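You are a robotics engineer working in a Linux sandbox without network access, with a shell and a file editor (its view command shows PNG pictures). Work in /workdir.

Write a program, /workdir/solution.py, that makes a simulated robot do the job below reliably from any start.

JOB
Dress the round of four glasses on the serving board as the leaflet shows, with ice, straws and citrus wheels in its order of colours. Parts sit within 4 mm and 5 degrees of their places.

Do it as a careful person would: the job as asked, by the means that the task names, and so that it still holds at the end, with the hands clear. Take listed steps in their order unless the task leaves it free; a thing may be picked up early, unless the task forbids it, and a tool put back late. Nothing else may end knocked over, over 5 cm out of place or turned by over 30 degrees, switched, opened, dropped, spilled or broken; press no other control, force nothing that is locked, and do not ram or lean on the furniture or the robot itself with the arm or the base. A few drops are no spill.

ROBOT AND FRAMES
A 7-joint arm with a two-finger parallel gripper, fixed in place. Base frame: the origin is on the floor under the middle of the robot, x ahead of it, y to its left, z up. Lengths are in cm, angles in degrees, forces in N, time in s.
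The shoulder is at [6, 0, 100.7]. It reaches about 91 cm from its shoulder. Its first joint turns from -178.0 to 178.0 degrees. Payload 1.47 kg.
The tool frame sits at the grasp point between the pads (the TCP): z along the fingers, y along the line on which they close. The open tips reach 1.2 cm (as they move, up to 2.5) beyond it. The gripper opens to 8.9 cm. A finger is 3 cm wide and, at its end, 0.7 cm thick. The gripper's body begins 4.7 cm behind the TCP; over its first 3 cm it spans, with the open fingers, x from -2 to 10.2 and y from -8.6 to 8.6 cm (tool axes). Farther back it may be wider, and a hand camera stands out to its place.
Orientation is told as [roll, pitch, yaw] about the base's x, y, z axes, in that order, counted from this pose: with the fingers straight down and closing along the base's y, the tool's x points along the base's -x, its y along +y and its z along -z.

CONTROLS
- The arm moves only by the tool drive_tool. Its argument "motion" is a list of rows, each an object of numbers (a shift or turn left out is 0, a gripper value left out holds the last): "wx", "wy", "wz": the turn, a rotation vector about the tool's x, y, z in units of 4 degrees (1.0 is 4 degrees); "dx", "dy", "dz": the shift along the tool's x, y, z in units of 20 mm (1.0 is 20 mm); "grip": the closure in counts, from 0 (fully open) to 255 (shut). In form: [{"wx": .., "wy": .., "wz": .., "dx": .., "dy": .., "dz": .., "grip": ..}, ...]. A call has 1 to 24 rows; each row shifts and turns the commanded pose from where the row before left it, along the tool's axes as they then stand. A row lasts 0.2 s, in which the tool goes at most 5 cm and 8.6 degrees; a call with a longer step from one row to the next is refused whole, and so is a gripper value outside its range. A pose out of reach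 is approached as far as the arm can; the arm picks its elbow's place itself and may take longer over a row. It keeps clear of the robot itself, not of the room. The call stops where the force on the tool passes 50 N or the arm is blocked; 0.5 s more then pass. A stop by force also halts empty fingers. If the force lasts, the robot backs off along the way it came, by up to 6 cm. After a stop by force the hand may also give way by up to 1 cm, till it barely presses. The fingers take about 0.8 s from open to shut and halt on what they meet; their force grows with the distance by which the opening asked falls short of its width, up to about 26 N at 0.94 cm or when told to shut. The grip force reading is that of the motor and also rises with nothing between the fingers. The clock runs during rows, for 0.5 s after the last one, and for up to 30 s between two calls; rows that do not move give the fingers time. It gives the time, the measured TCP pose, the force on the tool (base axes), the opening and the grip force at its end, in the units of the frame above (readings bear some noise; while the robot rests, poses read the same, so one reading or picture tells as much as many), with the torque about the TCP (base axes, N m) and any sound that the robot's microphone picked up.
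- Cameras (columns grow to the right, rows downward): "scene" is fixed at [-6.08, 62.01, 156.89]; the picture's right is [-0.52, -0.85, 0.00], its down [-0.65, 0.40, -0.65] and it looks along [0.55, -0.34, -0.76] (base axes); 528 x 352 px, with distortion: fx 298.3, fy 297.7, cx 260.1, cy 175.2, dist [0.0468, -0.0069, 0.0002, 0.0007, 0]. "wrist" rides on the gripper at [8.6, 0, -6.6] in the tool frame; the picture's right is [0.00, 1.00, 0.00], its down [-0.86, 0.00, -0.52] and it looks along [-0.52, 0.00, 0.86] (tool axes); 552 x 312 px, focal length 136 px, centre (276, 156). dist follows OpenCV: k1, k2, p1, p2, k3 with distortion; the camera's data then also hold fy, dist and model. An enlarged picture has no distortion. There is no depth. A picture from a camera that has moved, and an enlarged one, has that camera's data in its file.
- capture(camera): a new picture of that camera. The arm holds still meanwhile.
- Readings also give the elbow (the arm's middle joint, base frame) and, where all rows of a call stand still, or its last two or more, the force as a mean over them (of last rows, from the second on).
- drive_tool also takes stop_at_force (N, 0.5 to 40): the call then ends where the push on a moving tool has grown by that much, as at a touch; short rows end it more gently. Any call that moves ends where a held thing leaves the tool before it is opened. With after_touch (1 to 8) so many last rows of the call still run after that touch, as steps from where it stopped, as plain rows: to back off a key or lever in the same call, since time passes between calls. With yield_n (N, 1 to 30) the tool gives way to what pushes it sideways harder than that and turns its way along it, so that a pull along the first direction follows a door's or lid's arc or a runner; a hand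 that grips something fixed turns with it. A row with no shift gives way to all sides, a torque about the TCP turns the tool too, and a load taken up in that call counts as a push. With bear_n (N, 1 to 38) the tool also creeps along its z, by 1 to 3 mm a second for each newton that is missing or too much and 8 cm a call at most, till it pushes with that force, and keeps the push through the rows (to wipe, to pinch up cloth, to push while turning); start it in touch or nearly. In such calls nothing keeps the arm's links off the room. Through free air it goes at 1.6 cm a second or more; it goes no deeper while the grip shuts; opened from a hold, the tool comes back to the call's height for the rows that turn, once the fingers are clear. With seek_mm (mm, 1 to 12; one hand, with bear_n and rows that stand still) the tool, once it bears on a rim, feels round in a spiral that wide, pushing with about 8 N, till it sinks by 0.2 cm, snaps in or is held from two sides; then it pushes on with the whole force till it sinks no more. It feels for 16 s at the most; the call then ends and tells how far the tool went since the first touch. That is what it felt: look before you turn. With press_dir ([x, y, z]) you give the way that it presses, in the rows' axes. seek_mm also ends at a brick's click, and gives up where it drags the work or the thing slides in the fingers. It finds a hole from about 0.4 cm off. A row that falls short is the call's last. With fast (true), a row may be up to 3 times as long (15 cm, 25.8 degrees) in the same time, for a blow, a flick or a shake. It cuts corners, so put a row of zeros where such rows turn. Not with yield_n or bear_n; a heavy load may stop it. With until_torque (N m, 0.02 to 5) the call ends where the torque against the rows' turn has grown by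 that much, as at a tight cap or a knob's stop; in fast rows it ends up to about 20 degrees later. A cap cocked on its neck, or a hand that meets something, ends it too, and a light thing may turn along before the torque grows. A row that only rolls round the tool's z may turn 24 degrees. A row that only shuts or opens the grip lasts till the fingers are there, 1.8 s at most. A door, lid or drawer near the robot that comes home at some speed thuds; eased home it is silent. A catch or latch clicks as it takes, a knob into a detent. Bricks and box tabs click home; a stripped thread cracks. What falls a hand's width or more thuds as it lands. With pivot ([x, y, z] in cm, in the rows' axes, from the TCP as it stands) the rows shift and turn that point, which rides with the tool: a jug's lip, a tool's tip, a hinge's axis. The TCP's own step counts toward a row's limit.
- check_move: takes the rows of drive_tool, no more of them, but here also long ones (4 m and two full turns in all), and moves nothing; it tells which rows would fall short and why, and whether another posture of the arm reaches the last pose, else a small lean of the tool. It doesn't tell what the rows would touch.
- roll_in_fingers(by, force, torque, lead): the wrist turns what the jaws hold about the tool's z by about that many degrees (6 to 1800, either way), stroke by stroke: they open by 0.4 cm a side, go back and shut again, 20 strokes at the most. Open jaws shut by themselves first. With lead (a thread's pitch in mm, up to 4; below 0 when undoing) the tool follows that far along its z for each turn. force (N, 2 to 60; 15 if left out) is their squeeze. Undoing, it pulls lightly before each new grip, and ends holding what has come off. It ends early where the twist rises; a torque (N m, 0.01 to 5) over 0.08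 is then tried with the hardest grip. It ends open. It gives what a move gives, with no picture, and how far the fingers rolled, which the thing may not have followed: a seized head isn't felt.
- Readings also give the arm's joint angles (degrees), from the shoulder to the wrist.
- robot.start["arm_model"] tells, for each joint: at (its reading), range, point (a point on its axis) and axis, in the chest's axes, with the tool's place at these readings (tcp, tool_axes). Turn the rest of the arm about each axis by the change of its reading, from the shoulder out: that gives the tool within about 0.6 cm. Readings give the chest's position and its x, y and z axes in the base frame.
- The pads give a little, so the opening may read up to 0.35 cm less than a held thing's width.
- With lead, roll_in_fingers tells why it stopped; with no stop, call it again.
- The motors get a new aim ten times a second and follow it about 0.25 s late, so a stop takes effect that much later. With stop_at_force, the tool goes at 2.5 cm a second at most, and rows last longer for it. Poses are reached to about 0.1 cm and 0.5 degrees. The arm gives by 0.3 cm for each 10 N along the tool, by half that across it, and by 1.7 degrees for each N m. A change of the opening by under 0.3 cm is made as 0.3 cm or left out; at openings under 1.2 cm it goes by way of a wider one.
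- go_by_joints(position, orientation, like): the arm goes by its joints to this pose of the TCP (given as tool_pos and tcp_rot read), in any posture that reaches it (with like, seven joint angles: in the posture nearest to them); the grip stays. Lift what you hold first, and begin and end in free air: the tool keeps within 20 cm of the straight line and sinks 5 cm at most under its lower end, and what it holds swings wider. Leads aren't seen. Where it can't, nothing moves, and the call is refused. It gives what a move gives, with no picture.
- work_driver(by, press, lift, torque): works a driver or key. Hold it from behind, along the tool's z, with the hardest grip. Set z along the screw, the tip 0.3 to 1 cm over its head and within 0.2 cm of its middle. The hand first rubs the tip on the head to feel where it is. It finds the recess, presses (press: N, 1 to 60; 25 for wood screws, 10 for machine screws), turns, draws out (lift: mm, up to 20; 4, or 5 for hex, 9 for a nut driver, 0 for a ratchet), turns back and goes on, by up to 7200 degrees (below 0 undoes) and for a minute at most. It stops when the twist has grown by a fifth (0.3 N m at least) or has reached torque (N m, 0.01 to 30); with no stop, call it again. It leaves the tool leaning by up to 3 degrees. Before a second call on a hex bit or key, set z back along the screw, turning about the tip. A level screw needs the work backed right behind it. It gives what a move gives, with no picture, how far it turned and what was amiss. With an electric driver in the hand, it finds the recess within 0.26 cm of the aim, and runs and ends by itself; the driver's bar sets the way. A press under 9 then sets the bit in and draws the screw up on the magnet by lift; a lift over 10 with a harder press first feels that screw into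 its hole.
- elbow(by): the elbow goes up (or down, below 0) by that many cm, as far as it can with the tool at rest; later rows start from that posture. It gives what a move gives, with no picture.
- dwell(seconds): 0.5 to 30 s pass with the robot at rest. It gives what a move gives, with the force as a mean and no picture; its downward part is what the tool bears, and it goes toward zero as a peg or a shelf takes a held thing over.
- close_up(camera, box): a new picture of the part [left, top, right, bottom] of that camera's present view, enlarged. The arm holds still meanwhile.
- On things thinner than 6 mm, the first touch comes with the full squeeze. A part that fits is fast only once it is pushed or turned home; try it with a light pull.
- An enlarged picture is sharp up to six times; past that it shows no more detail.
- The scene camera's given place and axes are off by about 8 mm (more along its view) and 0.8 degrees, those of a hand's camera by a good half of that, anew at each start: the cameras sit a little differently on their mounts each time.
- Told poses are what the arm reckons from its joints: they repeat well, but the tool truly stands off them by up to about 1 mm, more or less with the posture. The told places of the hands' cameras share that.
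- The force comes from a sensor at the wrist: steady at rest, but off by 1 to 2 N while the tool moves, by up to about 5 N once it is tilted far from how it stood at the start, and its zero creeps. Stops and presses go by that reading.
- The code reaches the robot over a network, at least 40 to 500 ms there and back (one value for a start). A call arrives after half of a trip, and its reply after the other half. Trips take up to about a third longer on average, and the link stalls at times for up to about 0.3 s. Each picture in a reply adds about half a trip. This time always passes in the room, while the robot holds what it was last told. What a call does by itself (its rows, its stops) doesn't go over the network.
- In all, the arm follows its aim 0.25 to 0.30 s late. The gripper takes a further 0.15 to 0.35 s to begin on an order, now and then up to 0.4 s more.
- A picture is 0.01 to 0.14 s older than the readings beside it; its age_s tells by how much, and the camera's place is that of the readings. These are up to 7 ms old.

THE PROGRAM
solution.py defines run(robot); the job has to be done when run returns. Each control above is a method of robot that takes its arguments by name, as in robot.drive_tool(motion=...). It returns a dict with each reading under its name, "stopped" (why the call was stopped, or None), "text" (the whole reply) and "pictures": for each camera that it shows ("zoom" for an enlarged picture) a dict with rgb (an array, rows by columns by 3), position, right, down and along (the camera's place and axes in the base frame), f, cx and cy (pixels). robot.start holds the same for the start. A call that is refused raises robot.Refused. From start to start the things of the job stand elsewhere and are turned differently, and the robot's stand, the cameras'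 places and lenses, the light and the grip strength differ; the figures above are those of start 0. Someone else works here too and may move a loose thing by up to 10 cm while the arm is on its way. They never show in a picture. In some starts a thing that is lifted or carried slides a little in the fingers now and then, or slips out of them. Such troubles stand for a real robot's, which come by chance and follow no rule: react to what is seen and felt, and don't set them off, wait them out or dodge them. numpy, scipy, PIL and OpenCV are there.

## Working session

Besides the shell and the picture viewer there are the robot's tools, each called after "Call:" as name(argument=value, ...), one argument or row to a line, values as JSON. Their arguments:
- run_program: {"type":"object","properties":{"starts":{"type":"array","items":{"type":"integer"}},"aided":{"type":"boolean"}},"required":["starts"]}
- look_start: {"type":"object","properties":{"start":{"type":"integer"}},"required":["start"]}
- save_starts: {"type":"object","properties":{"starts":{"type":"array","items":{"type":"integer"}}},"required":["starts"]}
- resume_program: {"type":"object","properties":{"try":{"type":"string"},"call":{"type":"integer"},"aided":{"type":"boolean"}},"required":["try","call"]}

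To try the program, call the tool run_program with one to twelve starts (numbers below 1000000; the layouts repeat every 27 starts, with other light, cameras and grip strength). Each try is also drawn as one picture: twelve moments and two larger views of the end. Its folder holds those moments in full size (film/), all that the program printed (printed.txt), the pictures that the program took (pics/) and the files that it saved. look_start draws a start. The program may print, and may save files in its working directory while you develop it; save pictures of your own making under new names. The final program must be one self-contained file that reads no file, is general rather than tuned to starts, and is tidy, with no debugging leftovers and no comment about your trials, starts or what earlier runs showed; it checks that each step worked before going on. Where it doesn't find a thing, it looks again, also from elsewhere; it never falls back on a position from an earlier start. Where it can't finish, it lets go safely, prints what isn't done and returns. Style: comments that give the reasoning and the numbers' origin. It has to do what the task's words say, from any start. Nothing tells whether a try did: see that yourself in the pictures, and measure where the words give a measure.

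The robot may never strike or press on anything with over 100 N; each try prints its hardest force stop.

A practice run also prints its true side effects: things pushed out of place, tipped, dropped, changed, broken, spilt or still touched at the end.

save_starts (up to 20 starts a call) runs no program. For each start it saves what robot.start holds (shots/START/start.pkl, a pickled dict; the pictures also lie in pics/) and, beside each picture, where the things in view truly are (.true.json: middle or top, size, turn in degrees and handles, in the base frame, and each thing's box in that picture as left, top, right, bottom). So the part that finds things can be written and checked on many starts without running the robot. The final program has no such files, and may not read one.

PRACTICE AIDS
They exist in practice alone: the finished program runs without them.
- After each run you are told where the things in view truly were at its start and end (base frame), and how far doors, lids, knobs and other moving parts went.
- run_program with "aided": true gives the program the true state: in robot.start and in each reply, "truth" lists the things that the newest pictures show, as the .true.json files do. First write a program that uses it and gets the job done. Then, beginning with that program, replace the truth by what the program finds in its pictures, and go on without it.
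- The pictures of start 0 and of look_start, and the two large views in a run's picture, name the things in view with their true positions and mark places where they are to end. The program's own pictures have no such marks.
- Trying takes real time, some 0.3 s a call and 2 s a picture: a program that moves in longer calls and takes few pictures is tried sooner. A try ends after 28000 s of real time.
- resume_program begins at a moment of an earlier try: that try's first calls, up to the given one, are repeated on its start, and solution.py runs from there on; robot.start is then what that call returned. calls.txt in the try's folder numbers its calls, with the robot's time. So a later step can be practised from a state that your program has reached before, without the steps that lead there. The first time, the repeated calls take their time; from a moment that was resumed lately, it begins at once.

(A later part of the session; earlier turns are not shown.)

Call:
run_program(
  starts=[4,5,7,8,9,10],
  aided=true,
)

```text
start 4: the program ran to its end; ended at 1445 s after 786 calls; force stops 0; side effects: none; picture: runs/030_start4/film.png
truly, at the start (base frame, cm): serving board middle [43.2, 40.8, 75.1], turned -42.0 degrees; collins glass middle [12.2, 41.3, 80.7], turned 58.0 degrees; long ice block middle [51.6, 45.3, 78.4], turned 140.0 degrees; cocktail straw middle [65.7, 15.3, 84.3], turned 134.0 degrees; lime wheel middle [63.6, 23.1, 78.4], turned -46.0 degrees; collins glass middle [8.2, 54.2, 81.3], turned -152.0 degrees; long ice block middle [58.9, 38.2, 78.4], turned -120.0 degrees; cocktail straw middle [57.1, 6.9, 84.3], turned 134.0 degrees; orange wheel middle [53.6, 13.3, 78.4], turned -46.0 degrees; collins glass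 middle [20.6, 55.1, 81.3], turned -91.0 degrees; long ice block middle [42.1, 57.4, 78.4], turned -136.0 degrees; cocktail straw middle [69.9, 19.5, 84.3], turned 134.0 degrees; collins glass middle [35.5, 65.8, 81.1], turned -6.0 degrees; long ice block middle [35.0, 19.5, 78.4], turned 6.0 degrees; cocktail straw middle [61.4, 11.1, 84.3], turned 134.0 degrees; lemon wheel middle [58.6, 18.2, 78.4], turned -46.0 degrees
truly, at the end (base frame, cm): serving board middle [43.2, 40.8, 75.1], turned -42.0 degrees; collins glass middle [33.7, 49.4, 81.9], turned -134.0 degrees; long ice block middle [46.3, 37.9, 80.8], turned 49.0 degrees; cocktail straw middle [65.7, 15.3, 84.3], turned 134.0 degrees; lime wheel middle [63.6, 23.1, 78.4], turned -46.0 degrees; collins glass middle [40.1, 43.5, 81.9], turned 35.0 degrees; long ice block middle [58.9, 38.2, 78.4], turned -120.0 degrees; cocktail straw middle [41.4, 44.9, 85.9], turned 166.0 degrees; orange wheel middle [53.6, 13.3, 78.4], turned -46.0 degrees; collins glass middle [46.4, 37.9, 81.9], turned 108.0 degrees; long ice block middle [42.1, 57.4, 78.4], turned -136.0 degrees; cocktail straw middle [47.6, 39.2, 85.9], turned -177.0 degrees; collins glass middle [52.6, 32.2, 81.9], turned -108.0 degrees; long ice block middle [40.0, 43.4, 80.8], turned -42.0 degrees; cocktail straw middle [61.4, 11.1, 84.3], turned 134.0 degrees; lemon wheel middle [58.6, 18.2, 78.4], turned -46.0 degrees
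calls 786 pics 228 clock 1444 real 1336

start 5: the program ran to its end; ended at 1291 s after 803 calls; force stops 0; side effects: none; picture: runs/030_start5/film.png
truly, at the start (base frame, cm): serving board middle [50.0, -12.5, 75.1], turned -90.0 degrees; collins glass middle [59.8, -4.5, 80.7], turned 102.0 degrees; long ice block middle [27.2, -22.8, 78.4], turned -149.0 degrees; cocktail straw middle [53.6, -45.1, 84.3], turned 82.0 degrees; lime wheel middle [58.5, -38.7, 78.4], turned -98.0 degrees; collins glass middle [33.0, 25.0, 81.3], turned -44.0 degrees; long ice block middle [42.1, -20.0, 78.4], turned 163.0 degrees; cocktail straw middle [41.7, -43.5, 84.3], turned 82.0 degrees; orange wheel middle [44.6, -36.8, 78.4], turned -98.0 degrees; collins glass middle [42.4, 25.9, 81.3], turned -53.0 degrees; long ice block middle [51.3, 11.5, 79.0], turned 20.0 degrees; cocktail straw middle [59.5, -45.9, 84.3], turned 82.0 degrees; collins glass middle [26.9, 14.6, 81.1], turned 42.0 degrees; long ice block middle [41.6, -1.2, 78.4], turned 6.0 degrees; cocktail straw middle [47.6, -44.3, 84.3], turned 82.0 degrees; lemon wheel middle [51.5, -37.8, 78.4], turned -98.0 degrees
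truly, at the end (base frame, cm): serving board middle [50.0, -12.5, 75.1], turned -90.0 degrees; collins glass middle [50.0, -25.4, 81.9], turned 12.0 degrees; long ice block middle [49.7, -8.5, 80.8], turned 0.0 degrees; cocktail straw middle [53.6, -45.1, 84.3], turned 82.0 degrees; lime wheel middle [58.5, -38.7, 78.4], turned -98.0 degrees; collins glass middle [49.9, -8.4, 81.9], turned 61.0 degrees; long ice block middle [42.1, -20.0, 78.4], turned 163.0 degrees; cocktail straw middle [51.9, -8.3, 85.9], turned 153.0 degrees; orange wheel middle [44.6, -36.8, 78.4], turned -98.0 degrees; collins glass middle [50.1, -16.7, 81.9], turned 124.0 degrees; long ice block middle [51.3, 11.5, 79.0], turned 20.0 degrees; cocktail straw middle [52.0, -16.8, 85.9], turned -54.0 degrees; collins glass middle [50.0, 0.4, 81.9], turned 161.0 degrees; long ice block middle [49.9, -16.8, 80.8], turned -89.0 degrees; cocktail straw middle [47.6, -44.3, 84.3], turned 82.0 degrees; lemon wheel middle [51.5, -37.8, 78.4], turned -98.0 degrees
Glass 3: the ice is no longer where it was measured.
calls 803 pics 231 clock 1291 real 1181

start 7: the program ran to its end; ended at 1191 s after 757 calls; force stops 0; side effects: none; picture: runs/030_start7/film.png
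truly, at the start (base frame, cm): serving board middle [44.4, 39.4, 75.1], turned -43.0 degrees; collins glass middle [4.9, 53.3, 81.1], turned -86.0 degrees; long ice block middle [53.5, 49.5, 78.4], turned 177.0 degrees; cocktail straw middle [72.7, 18.4, 84.3], turned 142.0 degrees; lime wheel middle [69.5, 25.9, 78.4], turned -38.0 degrees; collins glass middle [24.9, 62.6, 81.3], turned -156.0 degrees; long ice block middle [14.2, 48.2, 79.0], turned -165.0 degrees; cocktail straw middle [65.3, 8.9, 84.3], turned 142.0 degrees; orange wheel middle [61.0, 14.8, 78.4], turned -38.0 degrees; collins glass middle [35.4, 66.3, 81.1], turned -65.0 degrees; long ice block middle [37.5, 34.4, 78.4], turned -107.0 degrees; cocktail straw middle [76.3, 23.2, 84.3], turned 142.0 degrees; collins glass middle [21.4, 53.3, 81.3], turned 14.0 degrees; long ice block middle [54.4, 5.1, 78.4], turned -19.0 degrees; cocktail straw middle [69.0, 13.7, 84.3], turned 142.0 degrees; lemon wheel middle [65.3, 20.3, 78.4], turned -38.0 degrees
truly, at the end (base frame, cm): serving board middle [44.4, 39.4, 75.1], turned -43.0 degrees; collins glass middle [35.0, 48.2, 81.9], turned -160.0 degrees; long ice block middle [53.5, 49.5, 78.4], turned 177.0 degrees; cocktail straw middle [72.7, 18.4, 84.3], turned 142.0 degrees; lime wheel middle [69.5, 25.9, 78.4], turned -38.0 degrees; collins glass middle [47.6, 36.6, 81.9], turned 115.0 degrees; long ice block middle [14.2, 48.3, 79.0], turned -165.0 degrees; cocktail straw middle [42.7, 43.6, 85.9], turned 177.0 degrees; orange wheel middle [61.0, 14.8, 78.4], turned -38.0 degrees; collins glass middle [53.8, 30.8, 81.9], turned -168.0 degrees; cocktail straw middle [47.9, 38.5, 85.9], turned -152.0 degrees; collins glass middle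 [41.4, 42.3, 81.9], turned -148.0 degrees; long ice block middle [47.6, 36.6, 80.8], turned 139.0 degrees; cocktail straw middle [69.0, 13.7, 84.3], turned 142.0 degrees; lemon wheel middle [65.3, 20.3, 78.4], turned -38.0 degrees; ice rack middle [36.4, 26.9, 75.5], turned -56.0 degrees
calls 757 pics 224 clock 1190 real 1117

start 8: the program ran to its end; ended at 1153 s after 795 calls; force stops 0; side effects: none; picture: runs/030_start8/film.png
truly, at the start (base frame, cm): serving board middle [53.7, -11.3, 75.1], turned -84.0 degrees; collins glass middle [39.2, 7.8, 81.1], turned -88.0 degrees; long ice block middle [44.0, -21.4, 78.4], turned 92.0 degrees; cocktail straw middle [41.5, -43.4, 84.3], turned 90.0 degrees; lime wheel middle [45.5, -36.4, 78.4], turned -90.0 degrees; collins glass middle [66.9, 22.6, 80.7], turned 131.0 degrees; long ice block middle [38.6, 24.6, 79.0], turned -57.0 degrees; cocktail straw middle [29.5, -43.3, 84.3], turned 90.0 degrees; orange wheel middle [31.5, -36.3, 78.4], turned -90.0 degrees; collins glass middle [28.4, 18.2, 81.0], turned -16.0 degrees; long ice block middle [30.2, 3.6, 75.4], turned -114.0 degrees; cocktail straw middle [47.5, -43.4, 84.3], turned 90.0 degrees; collins glass middle [56.5, 16.4, 81.3], turned 145.0 degrees; long ice block middle [48.8, -51.2, 78.4], turned -175.0 degrees; cocktail straw middle [35.5, -43.4, 84.3], turned 90.0 degrees; lemon wheel middle [38.5, -36.4, 78.4], turned -90.0 degrees
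truly, at the end (base frame, cm): serving board middle [53.7, -11.3, 75.1], turned -84.0 degrees; collins glass middle [53.4, -7.0, 81.9], turned -68.0 degrees; long ice block middle [54.2, -15.4, 80.8], turned 95.0 degrees; cocktail straw middle [41.5, -43.4, 84.3], turned 90.0 degrees; lime wheel middle [45.5, -36.4, 78.4], turned -90.0 degrees; collins glass middle [55.1, -23.9, 81.9], turned 62.0 degrees; long ice block middle [53.2, -7.1, 80.8], turned -84.0 degrees; cocktail straw middle [55.3, -6.9, 85.9], turned -121.0 degrees; orange wheel middle [31.5, -36.3, 78.4], turned -90.0 degrees; collins glass middle [52.7, 1.3, 81.9], turned -145.0 degrees; long ice block middle [30.2, 3.6, 75.4], turned -114.0 degrees; cocktail straw middle [56.0, -16.3, 85.9], turned -37.0 degrees; collins glass middle [54.2, -15.5, 81.9], turned 91.0 degrees; long ice block middle [48.8, -51.2, 78.4], turned -175.0 degrees; cocktail straw middle [35.5, -43.4, 84.3], turned 90.0 degrees; lemon wheel middle [38.5, -36.4, 78.4], turned -90.0 degrees
calls 794 pics 226 clock 1153 real 1089

start 9: the program ran to its end; ended at 1319 s after 844 calls; force stops 0; side effects: none; picture: runs/030_start9/film.png
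truly, at the start (base frame, cm): serving board middle [38.2, 40.8, 75.1], turned 136.0 degrees; collins glass middle [35.7, 63.9, 80.7], turned 110.0 degrees; long ice block middle [40.0, 15.7, 78.4], turned -167.0 degrees; cocktail straw middle [62.6, 15.8, 84.3], turned 131.0 degrees; lime wheel middle [61.1, 23.7, 78.4], turned -49.0 degrees; collins glass middle [11.3, 54.5, 81.3], turned -129.0 degrees; long ice block middle [1.6, 50.3, 79.0], turned -40.0 degrees; cocktail straw middle [53.5, 8.0, 84.3], turned 131.0 degrees; orange wheel middle [50.5, 14.6, 78.4], turned -49.0 degrees; collins glass middle [8.9, 46.0, 81.3], turned -38.0 degrees; long ice block middle [24.4, 19.8, 78.4], turned 67.0 degrees; cocktail straw middle [67.2, 19.7, 84.3], turned 131.0 degrees; collins glass middle [19.9, 61.7, 81.3], turned -33.0 degrees; long ice block middle [27.3, 38.8, 78.4], turned 19.0 degrees; cocktail straw middle [58.1, 11.9, 84.3], turned 131.0 degrees; lemon wheel middle [55.8, 19.1, 78.4], turned -49.0 degrees
truly, at the end (base frame, cm): serving board middle [38.2, 40.8, 75.1], turned 136.0 degrees; collins glass middle [29.0, 49.7, 81.9], turned 168.0 degrees; long ice block middle [41.5, 37.9, 80.8], turned -44.0 degrees; cocktail straw middle [62.6, 15.8, 84.3], turned 131.0 degrees; lime wheel middle [61.1, 23.7, 78.4], turned -49.0 degrees; collins glass middle [41.4, 37.9, 81.9], turned -126.0 degrees; long ice block middle [1.6, 50.3, 79.0], turned -40.0 degrees; cocktail straw middle [40.0, 36.3, 85.9], turned 174.0 degrees; orange wheel middle [50.5, 14.6, 78.4], turned -49.0 degrees; collins glass middle [47.4, 31.9, 81.9], turned 65.0 degrees; long ice block middle [21.2, 20.8, 75.4], turned 59.0 degrees; cocktail straw middle [34.1,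 42.6, 85.9], turned 68.0 degrees; collins glass middle [35.3, 43.8, 81.9], turned -18.0 degrees; long ice block middle [35.5, 43.8, 80.8], turned -43.0 degrees; cocktail straw middle [58.1, 11.9, 84.3], turned 131.0 degrees; lemon wheel middle [55.8, 19.1, 78.4], turned -49.0 degrees
Glass 2: the ice slipped out of the fingers.
calls 844 pics 235 clock 1319 real 1266

start 10: the program ran to its end; ended at 1225 s after 776 calls; force stops 0; side effects: none; picture: runs/030_start10/film.png
truly, at the start (base frame, cm): serving board middle [54.8, 30.0, 75.1], turned -45.0 degrees; collins glass middle [33.7, 58.8, 81.3], turned -93.0 degrees; long ice block middle [20.3, 38.0, 79.0], turned 142.0 degrees; cocktail straw middle [77.6, 9.2, 84.3], turned 136.0 degrees; lime wheel middle [75.4, 16.9, 78.4], turned -44.0 degrees; collins glass middle [24.6, 53.2, 81.3], turned -72.0 degrees; long ice block middle [58.7, 15.0, 78.4], turned -152.0 degrees; cocktail straw middle [69.2, 0.6, 84.3], turned 136.0 degrees; orange wheel middle [65.6, 6.9, 78.4], turned -44.0 degrees; collins glass middle [54.2, 44.5, 80.7], turned -171.0 degrees; long ice block middle [42.8, 29.2, 78.4], turned -16.0 degrees; cocktail straw middle [81.8, 13.5, 84.3], turned 136.0 degrees; collins glass middle [16.3, 46.1, 81.3], turned 62.0 degrees; long ice block middle [45.0, 9.3, 78.4], turned 149.0 degrees; cocktail straw middle [73.4, 4.9, 84.3], turned 136.0 degrees; lemon wheel middle [70.5, 11.9, 78.4], turned -44.0 degrees
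truly, at the end (base frame, cm): serving board middle [54.8, 30.0, 75.1], turned -45.0 degrees; collins glass middle [58.0, 26.9, 81.9], turned 112.0 degrees; long ice block middle [57.8, 26.9, 80.8], turned -134.0 degrees; cocktail straw middle [77.6, 9.2, 84.3], turned 136.0 degrees; lime wheel middle [75.4, 16.9, 78.4], turned -44.0 degrees; collins glass middle [51.9, 33.0, 81.9], turned 126.0 degrees; long ice block middle [58.7, 15.0, 78.4], turned -152.0 degrees; cocktail straw middle [53.4, 34.4, 85.9], turned -176.0 degrees; orange wheel middle [65.6, 6.9, 78.4], turned -44.0 degrees; collins glass middle [64.0, 21.0, 81.9], turned 69.0 degrees; long ice block middle [42.8, 29.2, 78.4], turned -16.0 degrees; cocktail straw middle [59.5, 28.3, 85.9], turned -13.0 degrees; collins glass middle [45.8, 39.0, 81.9], turned -118.0 degrees; long ice block middle [52.0, 32.9, 80.8], turned -45.0 degrees; cocktail straw middle [73.4, 4.9, 84.3], turned 136.0 degrees; lemon wheel middle [70.5, 11.9, 78.4], turned -44.0 degrees
calls 776 pics 226 clock 1224 real 1154
```

```bash
cd /workdir; ls runs | tail -7; grep -h -E "XX|YY" runs/030*/log.txt | python -c "
import sys,re,numpy as np,collections
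S=collections.defaultdict(list); bad=[]
for l in sys.stdin:
    if 'trouble' in l: print(l.strip()); continue
    if 'YY' in l: continue
    m=re.search(r'mode (\d) az (\S+)',l); az=abs(float(m[2])); key=0 if az<30 or az>150 else 90
    v=re.findall(r'(pre|up|late) s (\S+) (\S+) z(\S+) t(\d+)(?: i (\S+) (\S+))?',l)
    if len(v)==3 and all(int(x[4])<3 for x in v): S[key].append([float(x[k]) for x in v for k in (1,2)]+[float(v[0][3])])
    else: S[key,'fell'].append([0]); print(l.strip()[:200])
for k in S: print(k,len(S[k]),np.round(np.mean(S[k],0),2),np.round(np.std(S[k],0),2))
for k in 0,90:
    a=np.array(S[k]); d=np.hypot(a[:,4],a[:,5]-1.95); print(k,np.round(np.percentile(d,[50,80,95,100]),2))
"; for s in 4 5 7 8 9 10; do grep -h "XX" runs/030_start$s/log.txt | grep -o "late.*" | grep -o " i .* z" | tr -d '\n' | sed 's/ z/;/g; s/ i//g'; echo; done; grep -h YY runs/030*/log.txt | grep -c True;  grep -h YY runs/030*/log.txt | grep False | cut -c1-90
```

```text
029_start6
030_start10
030_start4
030_start5
030_start7
030_start8
030_start9
[248 p77 379s] XX 0 mode 1 az -90 pre s -0.00 1.98 z86.2 t0 i 0.14 0.00 z80.8 t0 | up s -0.99 1.69 z85.9 t6 i 0.14 0.00 z80.8 t0 | late s -0.99 1.69 z85.9 t6 i 0.14 0.00 z80.8 t0
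[493 p146 777s] XX 7 mode 1 az -91 pre s -0.07 1.91 z86.1 t0 i -0.14 -0.14 z80.8 t0 | up s -1.13 1.55 z85.9 t8 i -0.14 -0.14 z80.8 t0 | late s -1.13 1.55 z85.9 t8 i -0.14 -0.14 z80.8 t0
[401 p118 724s] XX 4 mode 1 az 90 pre s 0.18 1.90 z86.1 t2 i -0.01 -0.14 z80.8 t0 | up s 1.01 1.57 z85.9 t7 i -0.01 -0.14 z80.8 t0 | late s 1.01 1.57 z85.9 t7 i -0.01 -0.14 z80.8 t0
[616 p178 1132s] XX 10 mode 1 az 90 pre s 0.60 1.88 z87.1 t8 i -0.01 -0.14 z80.8 t0 | up s 0.80 1.65 z85.8 t10 i -0.01 -0.14 z80.8 t0 | late s 0.80 1.65 z85.8 t10 i -0.01 -0.14 z80.8 t0
[304 p91 468s] XX 1 mode 0 az 0 pre s -0.00 1.90 z86.1 t1 i 0.00 -0.10 z80.8 t0 | up s 1.00 1.60 z85.9 t6 i 0.00 -0.10 z80.8 t0 | late s 1.00 1.60 z85.9 t6 i 0.00 -0.10 z80.8 t0
[348 p101 539s] XX 2 mode 1 az -90 pre s -0.00 2.00 z85.9 t0 i 0.10 -0.20 z80.8 t0 | up s -1.20 1.50 z85.8 t8 i 0.10 -0.20 z80.8 t0 | late s -1.20 1.50 z85.8 t8 i 0.10 -0.20 z80.8 t0
[565 p161 897s] XX 8 mode 1 az -90 pre s -0.00 1.90 z86.1 t0 i 0.10 -0.20 z80.8 t0 | up s 1.10 1.60 z85.9 t7 i 0.10 -0.20 z80.8 t0 | late s 1.10 1.60 z85.9 t7 i 0.10 -0.20 z80.8 t0
[407 p124 626s] XX 5 mode 1 az -90 pre s -0.29 1.92 z86.1 t1 i 0.00 0.00 z80.8 t0 | up s -1.00 1.66 z85.9 t6 i 0.00 0.00 z80.8 t0 | late s -1.00 1.66 z85.9 t6 i 0.00 0.00 z80.8 t0
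[439 p134 682s] XX 6 mode 1 az 90 pre s -0.72 1.79 z85.9 t5 i 0.14 -0.15 z80.8 t0 | up s -1.00 1.66 z85.9 t7 i 0.14 -0.15 z80.8 t0 | late s -1.00 1.66 z85.9 t7 i 0.14 -0.15 z80.8 t0
[586 p174 916s] XX 10 mode 1 az 90 pre s -0.36 1.85 z85.9 t1 i 0.14 -0.15 z80.8 t0 | up s -1.08 1.59 z85.9 t6 i 0.14 -0.15 z80.8 t0 | late s -1.08 1.59 z85.9 t6 i 0.14 -0.15 z80.8 t0
[656 p194 1031s] XX 12 mode 1 az 90 pre s -0.58 1.79 z85.9 t5 i 0.14 -0.15 z80.8 t0 | up s -1.01 1.52 z85.9 t7 i 0.14 -0.15 z80.8 t0 | late s -1.01 1.52 z85.9 t7 i 0.14 -0.15 z80.8 t0
[757 p224 1190s] XX 15 mode 1 az -90 pre s -0.07 1.98 z86.1 t0 i 0.00 0.00 z80.8 t0 | up s -1.08 1.59 z85.9 t7 i 0.00 0.00 z80.8 t0 | late s -1.08 1.59 z85.9 t7 i 0.00 0.00 z80.8 t0
[471 p136 670s] XX 6 mode 1 az -90 pre s -0.01 1.91 z86.0 t1 i 0.08 -0.21 z80.8 t0 | up s -1.16 1.52 z85.9 t8 i 0.08 -0.21 z80.8 t0 | late s -1.16 1.52 z85.9 t8 i 0.08 -0.21 z80.8 t0
[503 p146 719s] XX 7 mode 1 az -90 pre s -0.00 2.01 z85.9 t0 i -0.10 0.01 z80.8 t0 | up s -0.94 1.70 z85.9 t6 i -0.10 0.01 z80.8 t0 | late s -0.94 1.70 z85.9 t6 i -0.10 0.01 z80.8 t0
[794 p226 1153s] XX 15 mode 1 az -90 pre s -0.21 1.93 z86.1 t2 i -0.10 0.01 z80.8 t0 | up s 0.97 1.71 z85.9 t6 i -0.10 0.01 z80.8 t0 | late s 0.97 1.71 z85.9 t6 i -0.10 0.01 z80.8 t0
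[395 p115 615s] XX 3 mode 1 az -90 pre s -0.33 1.91 z86.0 t2 i -0.14 -0.14 z80.8 t0 | up s -1.04 1.64 z85.9 t7 i -0.14 -0.14 z80.8 t0 | late s -1.04 1.64 z85.9 t7 i -0.14 -0.14 z80.8 t0
[430 p125 673s] XX 4 mode 1 az -90 pre s 0.03 1.98 z86.0 t0 i -0.07 0.07 z80.8 t0 | up s 0.80 1.76 z85.9 t6 i -0.07 0.07 z80.8 t0 | late s 0.80 1.76 z85.9 t6 i -0.07 0.07 z80.8 t0
(90, 'fell') 16 [0.] [0.]
90 32 [0.000e+00 1.950e+00 3.000e-02 1.930e+00 4.000e-02 1.930e+00 8.605e+01] [0.1  0.07 0.12 0.11 0.1  0.11 0.07]
0 47 [-1.000e-02  1.970e+00 -1.000e-02  1.930e+00 -1.000e-02  1.930e+00
  8.604e+01] [0.08 0.07 0.11 0.12 0.11 0.12 0.06]
(0, 'fell') 1 [0.] [0.]
0 [0.12 0.18 0.25 0.45]
90 [0.12 0.18 0.27 0.33]
 -0.01 -0.14; -0.07 -0.07; -0.01 -0.14; -0.07 -0.07; -0.01 -0.14; -0.07 -0.07; -0.01 -0.14; -0.07 -0.07; -0.01 -0.14; -0.07 -0.07; -0.01 -0.14; -0.07 -0.07; -0.01 -0.14; -0.07 -0.07; -0.01 -0.14; -0.07 -0.07;
 0.10 -0.10; 0.00 -0.10; 0.10 -0.20; 0.10 -0.20; 0.10 -0.20; 0.10 -0.20; 0.10 -0.20; 0.10 -0.20; 0.10 -0.20; 0.10 -0.20; 0.10 -0.20; 0.10 -0.20; 0.10 -0.20; 0.10 -0.20; 0.10 -0.20; 0.10 -0.20;
 0.14 -0.15; 0.00 0.00; 0.14 -0.15; 0.00 0.00; 0.14 -0.15; 0.00 0.00; 0.14 -0.15; 0.00 0.00; 0.14 -0.15; 0.00 0.00; 0.14 -0.15; 0.00 0.00; 0.14 -0.15; 0.00 0.00; 0.06 -0.21; 0.00 0.00;
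 0.08 -0.21; -0.10 0.01; 0.08 -0.21; -0.10 0.01; 0.08 -0.21; -0.10 0.01; 0.08 -0.21; -0.10 0.01; 0.08 -0.21; -0.10 0.01; 0.08 -0.21; -0.10 0.01; 0.08 -0.21; -0.10 0.01; 0.08 -0.21; -0.10 0.01;
 -0.07 0.07; -0.14 -0.14; -0.07 0.07; -0.14 -0.14; -0.07 0.07; -0.14 -0.14; -0.07 -0.07; -0.14 -0.14; -0.07 -0.07; -0.14 -0.14; -0.07 -0.07; -0.14 -0.14; -0.07 -0.07; -0.14 -0.14; -0.07 -0.07; -0.14 -0.14;
 0.14 0.00; -0.14 -0.14; 0.14 0.00; -0.14 -0.14; 0.14 0.00; -0.14 -0.14; 0.14 0.00; -0.14 -0.14; 0.14 0.00; -0.14 -0.14; 0.14 0.00; -0.14 -0.14; 0.14 0.00; -0.14 -0.14; 0.14 0.00; -0.14 -0.14;
68
[290 p89 443s] YY 0 False later s -0.99 1.69 z85.9 t6 i 0.14 0.00 z80.8 t0
[538 p159 844s] YY 7 False later s -1.13 1.55 z85.9 t8 i -0.14 -0.14 z80.8 t0
[440 p131 795s] YY 4 False later s 1.01 1.57 z85.9 t7 i -0.01 -0.14 z80.8 t0
[654 p191 1198s] YY 10 False later s 0.80 1.65 z85.8 t10 i -0.01 -0.14 z80.8 t0
[353 p104 544s] YY 1 False later s 1.00 1.60 z85.9 t6 i 0.00 -0.10 z80.8 t0
[387 p114 599s] YY 2 False later s -1.20 1.50 z85.8 t8 i 0.10 -0.20 z80.8 t0
[604 p174 958s] YY 8 False later s 1.10 1.60 z85.9 t7 i 0.10 -0.20 z80.8 t0
[412 p127 631s] YY 4 False later s -1.08 1.59 z85.9 t7 i 0.14 -0.15 z80.8 t0
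[444 p137 686s] YY 5 False later s -1.00 1.66 z85.9 t6 i 0.00 0.00 z80.8 t0
[481 p147 744s] YY 6 False later s -1.00 1.66 z85.9 t7 i 0.14 -0.15 z80.8 t0
[627 p187 979s] YY 10 False later s -1.08 1.59 z85.9 t6 i 0.14 -0.15 z80.8 t0
[695 p207 1088s] YY 12 False later s -1.01 1.52 z85.9 t8 i 0.14 -0.15 z80.8 t0
[508 p149 723s] YY 6 False later s -1.16 1.52 z85.9 t8 i 0.08 -0.21 z80.8 t0
[544 p159 777s] YY 7 False later s -0.94 1.70 z85.9 t6 i -0.10 0.01 z80.8 t0
[435 p128 677s] YY 3 False later s -1.04 1.64 z85.9 t7 i -0.14 -0.14 z80.8 t0
[476 p138 740s] YY 4 False later s 0.80 1.76 z85.9 t6 i -0.07 0.07 z80.8 t0
```

```bash
cd /workdir && ls && wc -l src/*.py
```

```text
build.py
collect.py
dev.py
ds.py
e1.py
ed.py
g1.py
g2.py
g3.py
g4.py
g5.py
lib0.py
log.txt
m1.py
m2.py
m3.py
m4.py
mont.py
off.py
pics
pv.py
rect.py
runs
shots
sol.py
solution.py
src
src_v18
src_v24
src_v29
st.py
start0
t1.py
t10.py
t11.py
t12.py
t13.py
t14.py
t15.py
t16.py
t17.py
t18.py
t19.py
t2.py
t20.py
t21.py
t3.py
t4.py
t5.py
t6.py
t7.py
t8.py
t9.py
tile.py
tl.py
tr.py
v
x1.py
x2.py
x3.py
x4.py
   154 src/a_head.py
   426 src/b_see.py
    71 src/c_glass.py
   107 src/d_ice.py
   159 src/e_garnish.py
   116 src/f_room.py
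   298 src/g_arm.py
   236 src/h_find.py
   234 src/i_hand.py
   320 src/j_job.py
  2121 total
```

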